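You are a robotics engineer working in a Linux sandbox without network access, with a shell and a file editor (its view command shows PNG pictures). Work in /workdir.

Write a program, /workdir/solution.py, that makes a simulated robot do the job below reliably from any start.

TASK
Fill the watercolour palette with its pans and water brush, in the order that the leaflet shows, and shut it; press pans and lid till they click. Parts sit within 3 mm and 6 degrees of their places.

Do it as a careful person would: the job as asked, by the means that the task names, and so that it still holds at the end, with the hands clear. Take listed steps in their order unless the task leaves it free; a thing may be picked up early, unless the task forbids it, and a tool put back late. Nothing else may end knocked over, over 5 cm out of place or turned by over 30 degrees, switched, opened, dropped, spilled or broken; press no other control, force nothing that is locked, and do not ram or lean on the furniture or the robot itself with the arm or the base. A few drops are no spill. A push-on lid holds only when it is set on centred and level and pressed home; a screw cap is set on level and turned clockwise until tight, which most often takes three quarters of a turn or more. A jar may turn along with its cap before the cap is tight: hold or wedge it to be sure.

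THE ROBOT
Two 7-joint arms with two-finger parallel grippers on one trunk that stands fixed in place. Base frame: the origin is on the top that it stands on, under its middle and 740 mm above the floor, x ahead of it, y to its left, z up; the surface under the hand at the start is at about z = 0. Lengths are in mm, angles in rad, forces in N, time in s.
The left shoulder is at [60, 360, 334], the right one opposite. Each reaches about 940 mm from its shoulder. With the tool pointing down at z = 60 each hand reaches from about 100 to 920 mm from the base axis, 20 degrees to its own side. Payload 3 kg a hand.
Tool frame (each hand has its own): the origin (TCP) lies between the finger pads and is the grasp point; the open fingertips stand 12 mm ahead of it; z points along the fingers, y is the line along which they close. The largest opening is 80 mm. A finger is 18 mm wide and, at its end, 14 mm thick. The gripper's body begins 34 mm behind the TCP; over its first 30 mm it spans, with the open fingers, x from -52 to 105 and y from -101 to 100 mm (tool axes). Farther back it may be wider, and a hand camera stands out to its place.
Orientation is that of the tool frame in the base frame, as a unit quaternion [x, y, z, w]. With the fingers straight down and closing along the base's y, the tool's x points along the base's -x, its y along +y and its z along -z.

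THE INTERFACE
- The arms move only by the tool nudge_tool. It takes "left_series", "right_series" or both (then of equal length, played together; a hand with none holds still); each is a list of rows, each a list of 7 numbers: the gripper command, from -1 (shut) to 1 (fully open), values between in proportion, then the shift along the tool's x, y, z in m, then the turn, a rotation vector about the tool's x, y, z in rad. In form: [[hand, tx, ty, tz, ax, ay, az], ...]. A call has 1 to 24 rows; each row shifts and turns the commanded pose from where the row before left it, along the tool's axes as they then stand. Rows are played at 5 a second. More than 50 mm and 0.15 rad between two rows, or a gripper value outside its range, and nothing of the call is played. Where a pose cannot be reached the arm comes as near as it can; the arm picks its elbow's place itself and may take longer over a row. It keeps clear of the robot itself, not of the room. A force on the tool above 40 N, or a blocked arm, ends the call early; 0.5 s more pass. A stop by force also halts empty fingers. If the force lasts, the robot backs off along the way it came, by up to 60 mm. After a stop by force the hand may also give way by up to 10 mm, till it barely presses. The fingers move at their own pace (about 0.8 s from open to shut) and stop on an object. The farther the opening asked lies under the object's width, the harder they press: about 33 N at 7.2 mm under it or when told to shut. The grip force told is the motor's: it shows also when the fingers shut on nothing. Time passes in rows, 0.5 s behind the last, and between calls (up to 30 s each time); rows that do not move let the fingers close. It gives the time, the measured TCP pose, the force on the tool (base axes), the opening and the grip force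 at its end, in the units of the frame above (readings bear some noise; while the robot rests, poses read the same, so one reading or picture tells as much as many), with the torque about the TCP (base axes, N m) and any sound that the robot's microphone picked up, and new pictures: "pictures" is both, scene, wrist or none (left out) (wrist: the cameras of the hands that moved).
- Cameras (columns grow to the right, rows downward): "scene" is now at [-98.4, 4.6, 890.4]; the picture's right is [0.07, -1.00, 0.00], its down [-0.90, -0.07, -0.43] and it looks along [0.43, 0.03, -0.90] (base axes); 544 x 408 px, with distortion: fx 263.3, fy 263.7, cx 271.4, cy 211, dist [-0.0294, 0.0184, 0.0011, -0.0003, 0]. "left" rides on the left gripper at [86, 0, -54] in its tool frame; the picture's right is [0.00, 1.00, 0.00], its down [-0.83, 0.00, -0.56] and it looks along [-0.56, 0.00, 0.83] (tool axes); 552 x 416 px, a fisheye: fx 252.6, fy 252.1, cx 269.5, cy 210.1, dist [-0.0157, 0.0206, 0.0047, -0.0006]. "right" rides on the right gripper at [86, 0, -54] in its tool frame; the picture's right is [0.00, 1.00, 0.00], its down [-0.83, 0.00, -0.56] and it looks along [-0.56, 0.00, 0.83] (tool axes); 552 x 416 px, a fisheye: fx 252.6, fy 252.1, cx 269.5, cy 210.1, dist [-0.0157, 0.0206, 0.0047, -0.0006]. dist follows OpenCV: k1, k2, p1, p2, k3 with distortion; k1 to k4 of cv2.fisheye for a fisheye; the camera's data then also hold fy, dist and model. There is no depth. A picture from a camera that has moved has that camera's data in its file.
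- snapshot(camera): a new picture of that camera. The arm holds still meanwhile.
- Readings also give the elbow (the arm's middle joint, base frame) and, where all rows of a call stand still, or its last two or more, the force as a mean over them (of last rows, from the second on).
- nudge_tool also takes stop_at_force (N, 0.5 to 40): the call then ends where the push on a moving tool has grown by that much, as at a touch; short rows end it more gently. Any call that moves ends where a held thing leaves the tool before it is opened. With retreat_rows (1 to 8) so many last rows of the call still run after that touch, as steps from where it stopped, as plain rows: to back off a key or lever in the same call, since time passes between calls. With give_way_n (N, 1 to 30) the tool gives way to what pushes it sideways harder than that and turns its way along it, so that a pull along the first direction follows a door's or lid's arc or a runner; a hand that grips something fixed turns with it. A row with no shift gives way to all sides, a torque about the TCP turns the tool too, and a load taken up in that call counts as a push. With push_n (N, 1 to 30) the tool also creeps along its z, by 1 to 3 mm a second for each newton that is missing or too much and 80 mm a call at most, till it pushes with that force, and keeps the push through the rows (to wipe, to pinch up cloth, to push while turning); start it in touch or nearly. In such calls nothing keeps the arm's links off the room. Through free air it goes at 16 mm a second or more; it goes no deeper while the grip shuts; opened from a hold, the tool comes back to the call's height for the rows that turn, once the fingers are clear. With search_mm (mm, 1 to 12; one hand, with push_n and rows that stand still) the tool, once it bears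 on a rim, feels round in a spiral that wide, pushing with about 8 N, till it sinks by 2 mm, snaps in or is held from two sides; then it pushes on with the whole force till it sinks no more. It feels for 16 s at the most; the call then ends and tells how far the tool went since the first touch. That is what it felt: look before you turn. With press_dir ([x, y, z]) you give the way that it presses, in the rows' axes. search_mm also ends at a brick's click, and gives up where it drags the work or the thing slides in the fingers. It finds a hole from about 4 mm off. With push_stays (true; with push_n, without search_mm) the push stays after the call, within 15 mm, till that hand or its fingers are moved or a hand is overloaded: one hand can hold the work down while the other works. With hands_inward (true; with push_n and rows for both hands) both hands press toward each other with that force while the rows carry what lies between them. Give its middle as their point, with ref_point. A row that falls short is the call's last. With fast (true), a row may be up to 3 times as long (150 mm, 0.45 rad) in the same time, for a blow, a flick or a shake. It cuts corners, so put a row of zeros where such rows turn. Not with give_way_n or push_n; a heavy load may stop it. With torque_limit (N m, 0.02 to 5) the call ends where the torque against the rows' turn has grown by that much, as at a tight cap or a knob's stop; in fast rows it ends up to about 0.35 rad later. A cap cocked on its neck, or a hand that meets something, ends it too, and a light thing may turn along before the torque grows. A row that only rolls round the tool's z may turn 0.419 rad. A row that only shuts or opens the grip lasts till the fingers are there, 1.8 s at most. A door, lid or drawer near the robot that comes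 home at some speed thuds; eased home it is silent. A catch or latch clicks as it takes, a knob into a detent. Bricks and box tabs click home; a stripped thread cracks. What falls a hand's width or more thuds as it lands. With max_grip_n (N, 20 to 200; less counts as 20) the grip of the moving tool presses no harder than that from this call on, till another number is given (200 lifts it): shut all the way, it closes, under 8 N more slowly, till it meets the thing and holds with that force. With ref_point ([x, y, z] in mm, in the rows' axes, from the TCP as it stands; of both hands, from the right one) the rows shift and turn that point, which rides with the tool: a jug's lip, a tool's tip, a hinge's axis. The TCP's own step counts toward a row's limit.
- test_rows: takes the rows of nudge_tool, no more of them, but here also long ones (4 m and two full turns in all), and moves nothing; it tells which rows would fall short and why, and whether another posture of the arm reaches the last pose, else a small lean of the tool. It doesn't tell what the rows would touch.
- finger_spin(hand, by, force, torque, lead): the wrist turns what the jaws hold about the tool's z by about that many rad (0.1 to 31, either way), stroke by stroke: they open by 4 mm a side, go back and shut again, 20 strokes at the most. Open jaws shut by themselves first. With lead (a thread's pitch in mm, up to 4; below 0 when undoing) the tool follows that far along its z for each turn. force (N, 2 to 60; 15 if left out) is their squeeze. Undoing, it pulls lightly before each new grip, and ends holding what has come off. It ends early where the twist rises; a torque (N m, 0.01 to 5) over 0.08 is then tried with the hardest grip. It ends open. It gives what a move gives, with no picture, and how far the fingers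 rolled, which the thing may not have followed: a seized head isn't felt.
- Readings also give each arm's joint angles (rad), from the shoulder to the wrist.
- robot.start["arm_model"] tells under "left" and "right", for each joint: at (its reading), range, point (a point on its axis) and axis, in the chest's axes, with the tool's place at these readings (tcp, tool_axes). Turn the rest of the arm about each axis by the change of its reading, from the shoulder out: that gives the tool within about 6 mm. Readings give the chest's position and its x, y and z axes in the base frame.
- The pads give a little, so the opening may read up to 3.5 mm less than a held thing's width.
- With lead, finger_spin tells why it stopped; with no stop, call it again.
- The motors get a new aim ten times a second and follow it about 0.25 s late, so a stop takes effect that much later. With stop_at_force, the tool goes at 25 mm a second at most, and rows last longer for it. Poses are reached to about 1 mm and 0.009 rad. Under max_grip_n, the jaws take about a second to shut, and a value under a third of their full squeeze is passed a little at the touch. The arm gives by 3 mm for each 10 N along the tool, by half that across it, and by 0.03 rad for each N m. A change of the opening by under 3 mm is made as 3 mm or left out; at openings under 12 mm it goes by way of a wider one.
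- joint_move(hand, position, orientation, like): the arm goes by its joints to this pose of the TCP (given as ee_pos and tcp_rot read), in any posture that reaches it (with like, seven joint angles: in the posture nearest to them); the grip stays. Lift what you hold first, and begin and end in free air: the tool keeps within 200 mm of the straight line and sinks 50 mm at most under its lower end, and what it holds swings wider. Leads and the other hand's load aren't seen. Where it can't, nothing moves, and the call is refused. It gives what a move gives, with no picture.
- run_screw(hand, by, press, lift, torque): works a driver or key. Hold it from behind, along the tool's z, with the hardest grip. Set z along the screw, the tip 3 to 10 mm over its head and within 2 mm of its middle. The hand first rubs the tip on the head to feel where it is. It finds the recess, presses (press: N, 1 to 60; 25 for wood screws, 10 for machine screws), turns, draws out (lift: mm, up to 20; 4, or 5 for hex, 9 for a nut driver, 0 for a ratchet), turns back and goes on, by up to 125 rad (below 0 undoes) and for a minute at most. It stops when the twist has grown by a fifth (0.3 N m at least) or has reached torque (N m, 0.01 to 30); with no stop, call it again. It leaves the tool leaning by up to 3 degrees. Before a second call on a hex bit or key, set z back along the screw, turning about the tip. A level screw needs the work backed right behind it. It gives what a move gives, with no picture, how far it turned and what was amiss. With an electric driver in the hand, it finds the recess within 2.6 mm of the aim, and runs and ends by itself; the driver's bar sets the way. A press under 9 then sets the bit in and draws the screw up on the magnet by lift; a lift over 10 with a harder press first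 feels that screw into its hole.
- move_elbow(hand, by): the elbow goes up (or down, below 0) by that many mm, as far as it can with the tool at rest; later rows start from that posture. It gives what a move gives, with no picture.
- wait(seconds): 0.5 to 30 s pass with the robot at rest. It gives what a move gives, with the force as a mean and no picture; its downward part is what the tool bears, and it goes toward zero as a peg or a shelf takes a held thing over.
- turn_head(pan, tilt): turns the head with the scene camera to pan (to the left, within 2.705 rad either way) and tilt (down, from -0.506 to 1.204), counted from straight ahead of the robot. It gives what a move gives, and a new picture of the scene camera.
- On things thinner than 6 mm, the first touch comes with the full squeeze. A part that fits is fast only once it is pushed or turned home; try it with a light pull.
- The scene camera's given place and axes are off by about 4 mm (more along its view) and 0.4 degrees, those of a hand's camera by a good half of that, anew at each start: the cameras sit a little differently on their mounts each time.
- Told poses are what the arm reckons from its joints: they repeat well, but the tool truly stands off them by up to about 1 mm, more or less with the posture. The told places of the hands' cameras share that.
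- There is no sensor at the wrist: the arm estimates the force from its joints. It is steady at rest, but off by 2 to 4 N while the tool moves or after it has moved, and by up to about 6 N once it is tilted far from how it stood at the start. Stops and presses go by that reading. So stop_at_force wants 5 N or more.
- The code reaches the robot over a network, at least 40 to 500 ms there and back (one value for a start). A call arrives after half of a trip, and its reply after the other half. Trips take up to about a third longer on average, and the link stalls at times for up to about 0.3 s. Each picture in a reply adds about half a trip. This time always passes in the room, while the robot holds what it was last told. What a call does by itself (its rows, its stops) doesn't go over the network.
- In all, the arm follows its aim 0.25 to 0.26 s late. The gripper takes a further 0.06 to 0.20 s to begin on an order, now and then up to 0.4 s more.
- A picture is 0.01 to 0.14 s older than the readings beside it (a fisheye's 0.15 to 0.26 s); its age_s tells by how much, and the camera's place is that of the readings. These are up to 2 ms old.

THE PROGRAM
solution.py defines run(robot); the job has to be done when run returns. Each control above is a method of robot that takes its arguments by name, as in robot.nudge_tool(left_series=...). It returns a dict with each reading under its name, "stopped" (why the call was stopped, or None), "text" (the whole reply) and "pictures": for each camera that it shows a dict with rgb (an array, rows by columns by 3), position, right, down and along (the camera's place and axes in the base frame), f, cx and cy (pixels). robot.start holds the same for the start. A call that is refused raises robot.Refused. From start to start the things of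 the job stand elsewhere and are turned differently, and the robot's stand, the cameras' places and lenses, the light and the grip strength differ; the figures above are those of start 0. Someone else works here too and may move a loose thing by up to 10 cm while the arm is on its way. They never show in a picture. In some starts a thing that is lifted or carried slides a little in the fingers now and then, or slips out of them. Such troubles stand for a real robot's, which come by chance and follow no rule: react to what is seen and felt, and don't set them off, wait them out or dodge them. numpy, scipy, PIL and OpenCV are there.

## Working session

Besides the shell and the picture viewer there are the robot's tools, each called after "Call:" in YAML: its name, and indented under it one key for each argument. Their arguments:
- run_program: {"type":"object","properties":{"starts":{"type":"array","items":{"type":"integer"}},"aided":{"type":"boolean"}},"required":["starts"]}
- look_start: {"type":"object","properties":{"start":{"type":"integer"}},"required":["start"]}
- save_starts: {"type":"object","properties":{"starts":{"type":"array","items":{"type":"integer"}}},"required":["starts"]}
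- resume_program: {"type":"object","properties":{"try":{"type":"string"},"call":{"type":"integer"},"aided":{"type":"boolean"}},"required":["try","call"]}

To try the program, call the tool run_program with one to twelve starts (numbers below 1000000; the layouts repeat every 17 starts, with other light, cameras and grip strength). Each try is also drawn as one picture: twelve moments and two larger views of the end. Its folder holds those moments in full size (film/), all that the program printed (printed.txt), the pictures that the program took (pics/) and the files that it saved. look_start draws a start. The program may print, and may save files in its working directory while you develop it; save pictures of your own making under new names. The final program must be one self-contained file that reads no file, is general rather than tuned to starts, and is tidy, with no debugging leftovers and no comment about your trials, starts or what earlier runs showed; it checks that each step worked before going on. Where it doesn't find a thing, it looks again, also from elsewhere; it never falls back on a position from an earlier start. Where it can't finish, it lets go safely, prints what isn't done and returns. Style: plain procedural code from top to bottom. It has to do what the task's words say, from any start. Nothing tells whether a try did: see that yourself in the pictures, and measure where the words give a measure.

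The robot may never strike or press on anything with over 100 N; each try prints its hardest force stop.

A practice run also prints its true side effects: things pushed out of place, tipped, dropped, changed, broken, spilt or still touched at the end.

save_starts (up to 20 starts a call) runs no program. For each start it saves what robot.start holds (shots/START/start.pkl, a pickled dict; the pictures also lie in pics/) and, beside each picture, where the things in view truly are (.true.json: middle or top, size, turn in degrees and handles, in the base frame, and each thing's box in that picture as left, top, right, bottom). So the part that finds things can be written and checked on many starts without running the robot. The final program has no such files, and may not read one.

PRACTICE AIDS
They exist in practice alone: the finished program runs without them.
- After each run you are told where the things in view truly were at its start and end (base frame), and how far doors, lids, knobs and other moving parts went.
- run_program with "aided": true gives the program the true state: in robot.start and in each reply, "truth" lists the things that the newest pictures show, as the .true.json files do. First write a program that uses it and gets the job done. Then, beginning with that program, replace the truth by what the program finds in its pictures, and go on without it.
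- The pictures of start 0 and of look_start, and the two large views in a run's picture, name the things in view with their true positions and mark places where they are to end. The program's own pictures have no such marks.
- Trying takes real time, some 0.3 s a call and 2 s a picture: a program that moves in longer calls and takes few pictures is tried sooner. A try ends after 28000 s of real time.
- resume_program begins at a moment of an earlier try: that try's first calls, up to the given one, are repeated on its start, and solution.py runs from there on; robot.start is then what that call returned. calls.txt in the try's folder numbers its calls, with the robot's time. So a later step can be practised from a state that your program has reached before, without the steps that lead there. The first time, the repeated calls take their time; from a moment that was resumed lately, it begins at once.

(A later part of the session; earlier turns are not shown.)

```bash
cd /workdir/dev; ls; wc -l parts/*; cat tr.sh; ./tr.sh 016_start5 'DONE pan 5' 80
```

```text
base.py
brief.py
build.sh
calls.py
collect.py
dims.py
dims2.py
ed.py
gate.py
geo.py
kin.py
lib.py
parts
parts_v014
rec.py
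rl.py
t1.py
t10.py
t11.py
t2.py
t3.py
t4.py
t5.py
t6.py
t7.py
t8.py
t9.py
tr.sh
view.py
   48 parts/00_head.py
   64 parts/10_geo.py
  164 parts/20_cam.py
   94 parts/30_models.py
  345 parts/40_find.py
  191 parts/50_move.py
  158 parts/60_plan.py
  339 parts/70_steps.py
 1403 total
#!/bin/bash
# usage: tr.sh run from-pattern count
sed 's/^ *//; s/\]    \[/] [/g; s/    \[/\n[/g; s/ False (/ (/; s/ -0\.0\([ )]\)/ 0\1/g; s/ 0\.0\([ )]\)/ 0\1/g; s/  */ /g' /workdir/runs/$1/trace.txt | awk -v p="$2" -v n="$3" '$0~p&&!s{s=1} s&&n-->0' | cut -c1-170
DONE pan 5 358.8
plan pan 6 left 4.86 [457.36 573.12 19.97 0. 0. -0.17] 45 None
[pic 71 call 347] refit pan 6 1.0 (461.9 574.2 12.0 | 0 0.0 yaw 74.9)
[pic 72 call 349] refit pan 6 0.52 (467.9 573.2 8.2 | -1.1 -1.6 yaw 74.3)
plan pan 6 left 5.14 [467.6 573.41 19.21 -0.02 -0.03 -0.27] 45 None
[pic 73 call 353] refit pan 6 0.94 (461.6 573.8 12.0 | 0 0 yaw 74.5)
[pic 74 call 355] refit pan 6 0.45 (469.3 570.8 6.1 | 0 -0.0 yaw 73.9)
plan pan 6 left 5.83 [469.25 570.76 19.55 -0. -0. 0.07] 44 None
[pic 75 call 359] refit pan 6 0.94 (461.9 574.2 12.0 | 0 0.0 yaw 74.7)
[pic 76 call 361] refit pan 6 0.42 (469.3 573.6 6.1 | 0 -0.0 yaw 74.6)
held pan 6 29.6 (-0.1 0.2 13.4 | -100.8 149.0 yaw 138.2)
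down pan 6 [357.38 231.42 26.42 0. -0. -1.57]
pan 6: it slipped out of the fingers; looking again
[pic 77 call 373] [pic 78 call 376]
pan 6: there is no clear way for the arm; looking again
[pic 79 call 383] [pic 80 call 386]
pan 6: there is no clear way for the arm; looking again
[pic 81 call 393] [pic 82 call 396]
pan 6: there is no clear way for the arm; looking again
[pic 83 call 403] [pic 84 call 406]
pan 6: there is no clear way for the arm; looking again
[pic 85 call 413] [pic 86 call 416]
pan 6: there is no clear way for the arm; looking again
[pic 87 call 423] [pic 88 call 426]
pan 6: there is no clear way for the arm; looking again
[pic 89 call 433] [pic 90 call 436]
pan 6: there is no clear way for the arm; looking again
[pic 91 call 443] [pic 92 call 446]
pan 6: there is no clear way for the arm; looking again
[pic 93 call 453] [pic 94 call 456]
pan 6: there is no clear way for the arm; looking again
[pic 95 call 463] [pic 96 call 466]
pan 6: there is no clear way for the arm; looking again
[pic 97 call 473]
pan 6: there is no clear way for the arm; looking again
[pic 98 call 480]
pan 6: there is no clear way for the arm; looking again
[pic 99 call 487]
pan 6: there is no clear way for the arm; looking again
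[pic 100 call 494]
pan 6: there is no clear way for the arm; looking again
[pic 101 call 501]
pan 6: there is no clear way for the arm; looking again
[pic 102 call 508]
pan 6: there is no clear way for the arm; looking again
[pic 103 call 515]
pan 6: there is no clear way for the arm; looking again
[pic 104 call 522]
pan 6: there is no clear way for the arm; looking again
[pic 105 call 529]
pan 6: there is no clear way for the arm; looking again
[pic 106 call 536]
pan 6: there is no clear way for the arm; looking again
[pic 107 call 543]
pan 6: there is no clear way for the arm; looking again
Stopped: pan 6 could not be brought home
Not done: pan 6, pan 7, brush, lid
```

```bash
cd /workdir/dev; cat parts/00_head.py parts/10_geo.py parts/20_cam.py parts/30_models.py
```

```text
"""Fills a pocket watercolour palette in the order of its leaflet, lays the brush in and shuts the lid.

Lengths are in mm and angles in rad. A thing's frame has its origin in its middle, z up, and x along the
line on which the fingers close when they set it in place. A hand's pose is [x, y, z, tilt about x, tilt
about y, yaw], with all angles zero when the fingers point down and close along the base's y. A grip is
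the frame of a held thing in the tool's frame. A step that goes wrong raises RuntimeError.
"""
from contextlib import suppress
from functools import lru_cache
from itertools import islice, product
from types import SimpleNamespace

import cv2
import numpy as np
from scipy.optimize import minimize
from scipy.spatial.transform import Rotation

UP = np.array([0.0, 0.0, 1.0])
DOWN = np.diag([-1.0, 1.0, -1.0])

# The parts of the kit, and where they sit in the palette.
PAN, PAINT = np.array([30.0, 19.0, 12.0]), np.array([13.68, 8.2, 5.7])
BRUSH, COLLAR = np.array([12.0, 166.0, 12.0]), (-34.8, -17.3)
REST, REST_Y = np.array([26.0, 10.0, 17.0]), 38.0
LID, BOARD = np.array([60.0, 188.0, 20.0]), np.array([250.0, 460.0, 6.0])
PALETTE = np.array([60.0, 188.0, 10.0])
PALETTE_STEPS = (((27.0, 91.0), 5.0), ((28.8, 93.7), 1.8), ((28.2, 93.7), -5.0))
WELL, WELL_X, WELL_YS = (30.7, 19.7), 7.8, 25.0 * np.arange(3, -4, -1)
TROUGH, TROUGH_X = (13.0, 171.6), -17.0
PANS = [f'pan {k + 1}' for k in range(len(WELL_YS))]
ORDER = PANS + ['brush', 'lid']
SIZES = {**dict.fromkeys(PANS, PAN), 'brush': BRUSH, 'lid': LID, 'palette': PALETTE}
HOMES = {**{name: (WELL_X, y, 7.0) for name, y in zip(PANS, WELL_YS)}, 'brush': (TROUGH_X, 0, 7.0), 'lid': (0, 0, 8.0)}

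# Weights for red, green and blue that bring out the parts' colours.
GOLD, SLATE = np.array([0.74, 0.21, -0.95]), np.array([-0.9, 0.0, 0.9])
TEAL, GREY = np.array([-1.0, 0.4, 0.6]), np.ones(3) / 3

# Each arm has the middle of its yaw's range, and a lane (x, least y, greatest y) along which it turns freely.
RIGHT = SimpleNamespace(hand='right', side=-1, yaw=0.785, lane=(330, -150, 340))
LEFT = SimpleNamespace(hand='left', side=1, yaw=-0.785, lane=(385, -100, 800))
SHOULDER, FOOT_RADIUS = np.array([60.0, 360.0, 334.0]), 99.0
UPPER_ARM, FOREARM, WRIST_OFFSET, HAND_LENGTH = 326.6, 392.8, 88.0, 207.0
PARK = {'right': np.array([400.0, -250, 280, 0, 0, 0]), 'left': np.array([250.0, 720, 280, 0, 0, 0])}
PARK_JOINTS = [0, -0.5, -1.05, 2.55, -0.55, 0.95, -0.75]
PAD = (8.75, 9.8, -5.0, 9.8)
CAMERA_PLACE, CAMERA_AXES = (86.0, 0.0, -54.0), np.array([[0, 1, 0], [-0.8269, 0, -0.5623], [-0.5623, 0, 0.8269]])
OPEN, TRAVEL_HEIGHT, LEANS = 80.0, 40.0, np.radians(np.arange(-22.5, 53, 7.5))


# ---------------------------------------------------------------- geometry

def turn(vector):
    return Rotation.from_rotvec(vector).as_matrix()


def frame(place=(0, 0, 0), axes=np.eye(3)):
    T = np.eye(4)
    T[:3, :3], T[:3, 3] = axes, place
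    return T


def apply(T, points):
    return np.asarray(points, float) @ T[:3, :3].T + T[:3, 3]


def heading(T):
    return np.arctan2(T[1, 0], T[0, 0])


def level(x, y, z, yaw):
    return frame((x, y, z), turn([0, 0, yaw]))


def wrap(angle, near=0.0):
    return near + (angle - near + np.pi) % (2 * np.pi) - np.pi


def angle_between(a, b):
    return np.arctan2(np.linalg.norm(np.cross(a, b)), np.dot(a, b))


def tilt_to(up):
    """The shortest turn that takes the vertical to the given direction."""
    axis = np.array([-up[1], up[0], 0.0])
    return axis * angle_between(up, UP) / max(np.linalg.norm(axis), 1e-9)


def corners(size):
    return np.array(list(product((-0.5, 0.5), repeat=3))) * size


def box_distance(points, T, size):
    d = np.abs(apply(np.linalg.inv(T), points)) - np.asarray(size) / 2
    return np.linalg.norm(np.maximum(d, 0), axis=-1) + np.minimum(d.max(axis=-1), 0)


def crosses(eye, points, low, high):
    """Which sight lines from the eye to the points pass through the box."""
    d = points - eye + 1e-9
    a, b = (np.asarray(low) - eye) / d, (np.asarray(high) - eye) / d
    enter, leave = np.minimum(a, b).max(axis=-1), np.maximum(a, b).min(axis=-1)
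    return (enter < leave) & (enter < 1) & (leave > 0)


def hand_boxes(opening):
    """Fingers, body and camera as (low, high) corners in the tool frame."""
    h = opening / 2
    return [((-9, h, -8), (9, h + 14, 12)), ((-9, -h - 14, -8), (9, -h, 12)),
            ((-11, h + 4, -34), (11, h + 27, -8)), ((-11, -h - 27, -34), (11, -h - 4, -8)),
            ((-26, -92, -115), (26, 92, -34)), ((-10, -103, -115), (0, 103, -34)), ((-52, -16, -82), (-26, 16, -42)),
            ((-65, -65, -220), (65, 65, -115)), ((26, -15, -90), (110, 15, -44))]


# ---------------------------------------------------------------- pictures

def develop(picture, opening):
    """A picture with its white balanced, and with the frame and opening of the hand that took it."""
    view = dict(picture, opening=opening, eye=np.asarray(picture['position'], float))
    view['axes'] = np.array([picture['right'], picture['down'], picture['along']], float)
    axes = Rotation.from_matrix(view['axes'].T @ CAMERA_AXES).as_matrix()
    view['tool'] = frame(view['eye'] - axes @ CAMERA_PLACE, axes)
    rgb = picture['rgb'].astype(np.float32)
    lit = rgb[::4, ::4].reshape(-1, 3)
    lit = lit[(lit.min(axis=1) > 25) & (lit.max(axis=1) < 250)]
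    tint = lit / lit.mean(axis=1, keepdims=True)
    white = np.ones(3)
    for reach in (0.35, 0.2, 0.12):
        near = np.abs(tint / white - 1).max(axis=1) < reach
        white = np.median(tint[near], axis=0) if near.any() else white
    view['rgb'] = cv2.GaussianBlur(rgb / white.astype(np.float32), (0, 0), 0.6)
    return view


def moved_view(view, T):
    return dict(view, eye=apply(T, view['eye']), axes=view['axes'] @ T[:3, :3].T)


def project(view, points):
    x, y, z = np.moveaxis((points - view['eye']) @ view['axes'].T, -1, 0)
    r = np.hypot(x, y) + 1e-9
    t = np.arctan2(r, z)
    s = t * np.polyval([*view['dist'][3::-1], 1], t * t) / r
    return np.stack([view['cx'] + view['f'] * x * s, view['cy'] + view['fy'] * y * s], axis=-1)


def sight_lines(view, pixels):
    K = np.array([[view['f'], 0, view['cx']], [0, view['fy'], view['cy']], [0, 0, 1.0]])
    flat = cv2.fisheye.undistortPoints(np.asarray(pixels, float).reshape(-1, 1, 2), K,
                                       np.array(view['dist'][:4], float)).reshape(-1, 2)
    d = np.c_[flat, np.ones(len(flat))] @ view['axes']
    return d / np.linalg.norm(d, axis=1, keepdims=True)


def on_height(view, pixels, z):
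    d = sight_lines(view, pixels)
    return view['eye'] + d * ((z - view['eye'][2]) / np.minimum(d[:, 2:], -0.02))


def visible(view, points, blockers=(), margin=2.0):
    """Which points are in the picture and behind neither the hand nor a blocker."""
    rows, columns = view['rgb'].shape[:2]
    u, v = np.moveaxis(project(view, points), -1, 0)
    seen = (np.hypot(u - columns / 2, v - rows / 2) < 0.48 * columns) & (v > 3) & (v < rows - 4)
    back = np.linalg.inv(view['tool'])
    eye, local = apply(back, view['eye']), apply(back, points)
    for low, high in hand_boxes(view['opening'])[:6] if margin is not None else ():
        seen &= ~crosses(eye, local, np.subtract(low, margin), np.add(high, margin))
    for T, size in blockers:
        back, half = np.linalg.inv(T), np.asarray(size) / 2 + 0.5
        seen &= ~crosses(apply(back, view['eye']), apply(back, points), -half, half)
    return seen


def sample(image, pixels):
    p = pixels.astype(np.float32).reshape(-1, pixels.shape[-2], 2)
    out = cv2.remap(image, p[..., 0], p[..., 1], cv2.INTER_LINEAR, borderMode=cv2.BORDER_REPLICATE)
    return out.reshape(pixels.shape[:-1] + image.shape[2:])


def plane_grid(T, xs, ys):
    X, Y = np.meshgrid(xs, ys, indexing='ij')
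    return apply(T, np.stack([X, Y, np.zeros_like(X)], axis=-1))


def rectify(view, grid):
    return sample(view['rgb'], project(view, grid)), visible(view, grid)


def chroma(rgb):
    """Colour without brightness, as a complex number: its angle is the hue, its size the saturation."""
    r, g, b = np.moveaxis(np.asarray(rgb, np.float32), -1, 0)
    return (r - (g + b) / 2 + 0.866j * (g - b)) / (np.maximum(np.maximum(r, g), b) + 4)


def channel(hue):
    """Weights for red, green and blue that respond to this hue and not to grey."""
    return np.cos(hue - np.array([0, 2, 4]) * np.pi / 3)


# ---------------------------------------------------------------- fitting outlines

def edge(a, b, outward, weights, step=2.0):
    """Samples of a straight edge across which the weighted colour falls in the outward direction."""
    a, b = np.asarray(a, float), np.asarray(b, float)
    length = np.linalg.norm(b - a)
    n = max(2, int(length / step))
    points = a + np.outer((np.arange(n) + 0.5) / n, b - a)
    return np.c_[points, np.tile(np.r_[(b - a) / length, outward, weights], (n, 1))]


def find_edges(view, T, samples, reach, blockers, margin):
    """For each visible sample: its point, where its edge lies in the picture, the normal there, the
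    pixels per mm and the contrast."""
    samples = samples[visible(view, apply(T, samples[:, :3]), blockers, margin)]
    if not len(samples):
        return None
    points = apply(T, samples[:, :3])
    pixel = project(view, points)
    along = project(view, points + samples[:, 3:6] @ T[:3, :3].T * 0.1) - pixel
    along /= np.linalg.norm(along, axis=1, keepdims=True) + 1e-9
    normal = along[:, ::-1] * [1, -1]
    outward = project(view, points + samples[:, 6:9] @ T[:3, :3].T * 0.1) - pixel
    normal *= np.sign((normal * outward).sum(axis=1, keepdims=True))
    scale = view['f'] / np.linalg.norm(points - view['eye'], axis=1)
    window = np.maximum(reach * scale, 1.5)
    offsets = np.arange(-int(2 * window.max()) - 3, int(2 * window.max()) + 4) * 0.5
    line = pixel[:, None] + offsets[:, None] * normal[:, None]
    rgb = sum(sample(view['rgb'], line + s * along[:, None]) for s in (-1, 0, 1)) / 3
    profile = (rgb * samples[:, None, 9:12]).sum(axis=2)
    fall, offsets = profile[:, :-2] - profile[:, 2:], offsets[1:-1]
    peak = (fall[:, 1:-1] >= fall[:, :-2]) & (fall[:, 1:-1] > fall[:, 2:])
    nearness = np.clip(1 - 0.6 * (offsets[1:-1] / window[:, None]) ** 2, 0, 1)
    merit = fall[:, 1:-1] * peak * nearness
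    i, k = np.arange(len(points)), merit.argmax(axis=1) + 1
    a, b, c = fall[i, k - 1], fall[i, k], fall[i, k + 1]
    offset = offsets[k] + 0.25 * np.clip((c - a) / np.maximum(2 * b - a - c, 1e-6), -1, 1)
    contrast = np.where(merit.max(axis=1) > 0, b, 0) / (rgb[i, k + 1].max(axis=1) + 8)
    return samples[:, :3], pixel + offset[:, None] * normal, normal, scale, contrast


def shifted(T, change, axes):
    return frame(T[:3, 3] + axes @ change[:3], turn(axes @ change[3:]) @ T[:3, :3])


def fit_outline(views, guess, model, spread, reaches, faint=0.06, blockers=(), axes=np.eye(3), margin=2.0):
    """Moves a thing's frame till its edges lie on those in the pictures. model gives the edges as seen from
    a place in the thing's frame; spread is how far the guess is trusted along and about the axes.
    Returns the frame, and the share and number of the visible samples that found their edge."""
    change, spread, hits = np.zeros(6), np.asarray(spread, float), np.zeros(0)
    steps = np.diag([0.05] * 3 + [0.001] * 3)
    for reach in reaches:
        T = shifted(guess, change, axes)
        found = [(v, find_edges(v, T, model(apply(np.linalg.inv(T), v['eye'])), reach, blockers, margin))
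                 for v in views]
        found = [(v, e) for v, e in found if e is not None]
        if not found:
            return guess, 0.0, 0

        def misses(c):
            moved = shifted(guess, c, axes)
            return np.concatenate([((project(v, apply(moved, e[0])) - e[1]) * e[2]).sum(axis=1) for v, e in found])

        scale, contrast = (np.concatenate([e[k] for _, e in found]) for k in (3, 4))
        noise = np.hypot(0.35, 0.15 * scale)
        clear = np.clip(contrast / faint - 0.5, 0, 1)
        miss = misses(change)
        J = np.stack([(misses(change + s) - miss) / s.sum() for s in steps], axis=1)
        step = np.zeros(6)
        for width in (0.6, 0.4, 0.25, 0.15):
            weight = clear / noise ** 2 / (1 + ((miss + J @ step) / np.maximum(width * reach * scale, noise)) ** 2) / 4
            step = -np.linalg.solve(J.T @ (J * weight[:, None]) + np.diag(spread ** -2),
                                    J.T @ (weight * miss) + change / spread ** 2)
        change = change + step
        hits = (np.abs(miss + J @ step) < 2.2 * noise) & (clear > 0.5)
    return shifted(guess, change, axes), hits.mean(), int(hits.sum())


def pad_edges(opening):
    dark, h = -np.ones(3) / 3, opening / 2
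    return np.vstack([edge(np.multiply(a, (1, s, 1)), np.multiply(b, (1, s, 1)), np.multiply(out, (1, s, 1)), dark, 1.0)
                      for s in (1, -1) for a, b, out in (
                          ((PAD[0], h + PAD[1], PAD[2] + 2), (PAD[0], h + PAD[1], PAD[3] - 1), (0, 1, 0)),
                          ((PAD[0] - 1, h + PAD[1], PAD[2]), (2 - PAD[0], h + PAD[1], PAD[2]), (0, 1, 0)),
                          ((PAD[0], h + 2, PAD[3]), (PAD[0], h + PAD[1] - 1, PAD[3]), (0, 0, 1)),
                          ((-PAD[0], h + 3, PAD[2]), (-PAD[0], h + PAD[1] - 1, PAD[2]), (0, 0, -1)))])


def mount_error(view):
    """The camera's shift on the hand, from where the open finger pads show. None if they are unclear."""
    tool = view['tool']
    edges, along, right = pad_edges(view['opening']), view['axes'][2], view['axes'][0]
    fits = [fit_outline([view], frame(tool[:3, 3] + a * along + b * right, tool[:3, :3]), lambda eye: edges,
                        [5, 5, 5, 0.003, 0.003, 0.003], (4, 2.5, 1.5, 1), faint=0.1, axes=tool[:3, :3], margin=None)
            for a, b in ((0, 0), (5, 0), (-5, 0), (2, 3), (2, -3))]
    seen, share, _ = max(fits, key=lambda fit: fit[1])
    return apply(np.linalg.inv(seen), tool[:3, 3]) if share > 0.75 else None


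def palette_edges(eye, filled, brush):
    """The gold borders of the empty wells and trough, the palette's outline, and the paint in the filled wells."""
    pockets = [(WELL_X, y, WELL) for y in WELL_YS[len(filled):]] + [(TROUGH_X, 0, TROUGH)] * (not brush)
    top = PALETTE[2] / 2
    samples = [rectangle(PAINT, channel(hue), 2.5) + np.r_[HOMES[name], np.zeros(9)] for name, hue in zip(PANS, filled)]
    for axis, sign in product((0, 1), (1, -1)):
        out, run = sign * np.eye(3)[axis], np.eye(3)[1 - axis]
        for x, y, size in pockets:
            middle = np.array([x, y, top]) - out * size[axis] / 2
            if (eye - middle) @ out > 0.1 * eye[2]:
                middle[2] -= 3.4
            samples.append(edge(middle - run * (size[1 - axis] / 2 - 1.5), middle + run * (size[1 - axis] / 2 - 1.5),
                                out, GOLD))
        middle = max((out * half[axis] + UP * z for half, z in PALETTE_STEPS),
                     key=lambda p: (p - eye) @ out / (eye[2] - p[2]))
        samples.append(edge(middle - run * (PALETTE[1 - axis] / 2 - 7), middle + run * (PALETTE[1 - axis] / 2 - 7),
                            out, GOLD, 3.0))
    return np.vstack(samples)


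def rectangle(half, weights, step=1.5):
    x, y, z = half
    return np.vstack([edge((s * x, 1.5 - y, z), (s * x, y - 1.5, z), (s, 0, 0), weights, step) for s in (1, -1)]
                     + [edge((1.5 - x, s * y, z), (x - 1.5, s * y, z), (0, s, 0), weights, step) for s in (1, -1)])


def pan_edges(eye, hue, up):
    """The border of the paint, and of a pan that isn't upright the white, tapering face that lies up."""
    facing = eye[2] - PAINT[2] > (0.3 if up[2] < 0.5 else 0.1) * np.linalg.norm(eye)
    samples = [rectangle(PAINT, channel(hue))[:None if facing else 0]]
    if up[2] < 0.5:
        axis = np.abs(up).argmax()
        face = rectangle(np.roll(PAN / 2, 2 - axis) * [1, 1, np.sign(up[axis])], GREY)
        face = np.hstack([np.roll(part, axis - 2, axis=1) for part in np.hsplit(face, 4)])
        face[:, :2] *= 0.97 + 0.004 * face[:, 2:3]
        samples.append(face)
    return np.vstack(samples)


def held_pan_edges(eye, hue):
    """The long edges of the paint, of which the rim hides the near one; its ends lie in shadow."""
    near = np.sign(eye[1])
    return np.vstack([edge((-10, side * PAINT[1], z), (10, side * PAINT[1], z), (0, side, 0), channel(hue), 1.0)
                      for side, z in ((near, PAN[2] / 2), (-near, PAINT[2]))])


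def lid_edges(eye):
    """The lid's top, and the foot of the walls that face the camera, which are darker than the rest."""
    samples = []
    for axis, sign in product((0, 1), (1, -1)):
        out, run = sign * np.eye(3)[axis], np.eye(3)[1 - axis] * (LID[1 - axis] / 2 - 4)
        facing = eye @ out - LID[axis] / 2 > 0.1 * eye[2]
        for z, weights in ((1, GREY), (-1, -GREY)) if facing else ((1, SLATE),):
            middle = (out + z * UP) * LID / 2
            samples.append(edge(middle - run, middle + run, out, weights, 1.2 if axis else 2.5))
    return np.vstack(samples)


def brush_edges(eye):
    """The barrel, which lies towards +y, the collar and the cap."""
    y, r, end = np.array([0, 1.0, 0]), BRUSH[0] / 2, BRUSH[1] / 2
    front = eye * [1, 0, 1] / np.hypot(eye[0], eye[2])
    side = np.cross(y, front)
    samples = [edge(s * r * side + a * y, s * r * side + b * y, s * side, weights, 2.5)
               for s in (1, -1) for a, b, weights in ((COLLAR[1] + 2, end - 6, TEAL), (-66, COLLAR[0] - 2, GREY))]
    for at, lift, out, weights in ((COLLAR[1], r, -1, TEAL), (COLLAR[0], r, 1, GREY),
                                   (-end, 4.2 * np.sign(eye[1] + end), -1, GREY),
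                                   (end - 0.8, 3.5 * np.sign(end - eye[1]), 1, TEAL)):
        middle = at * y + lift * front
        samples.append(edge(middle - 2.2 * side, middle + 2.2 * side, out * y, weights, 0.5))
    return np.vstack(samples)
```

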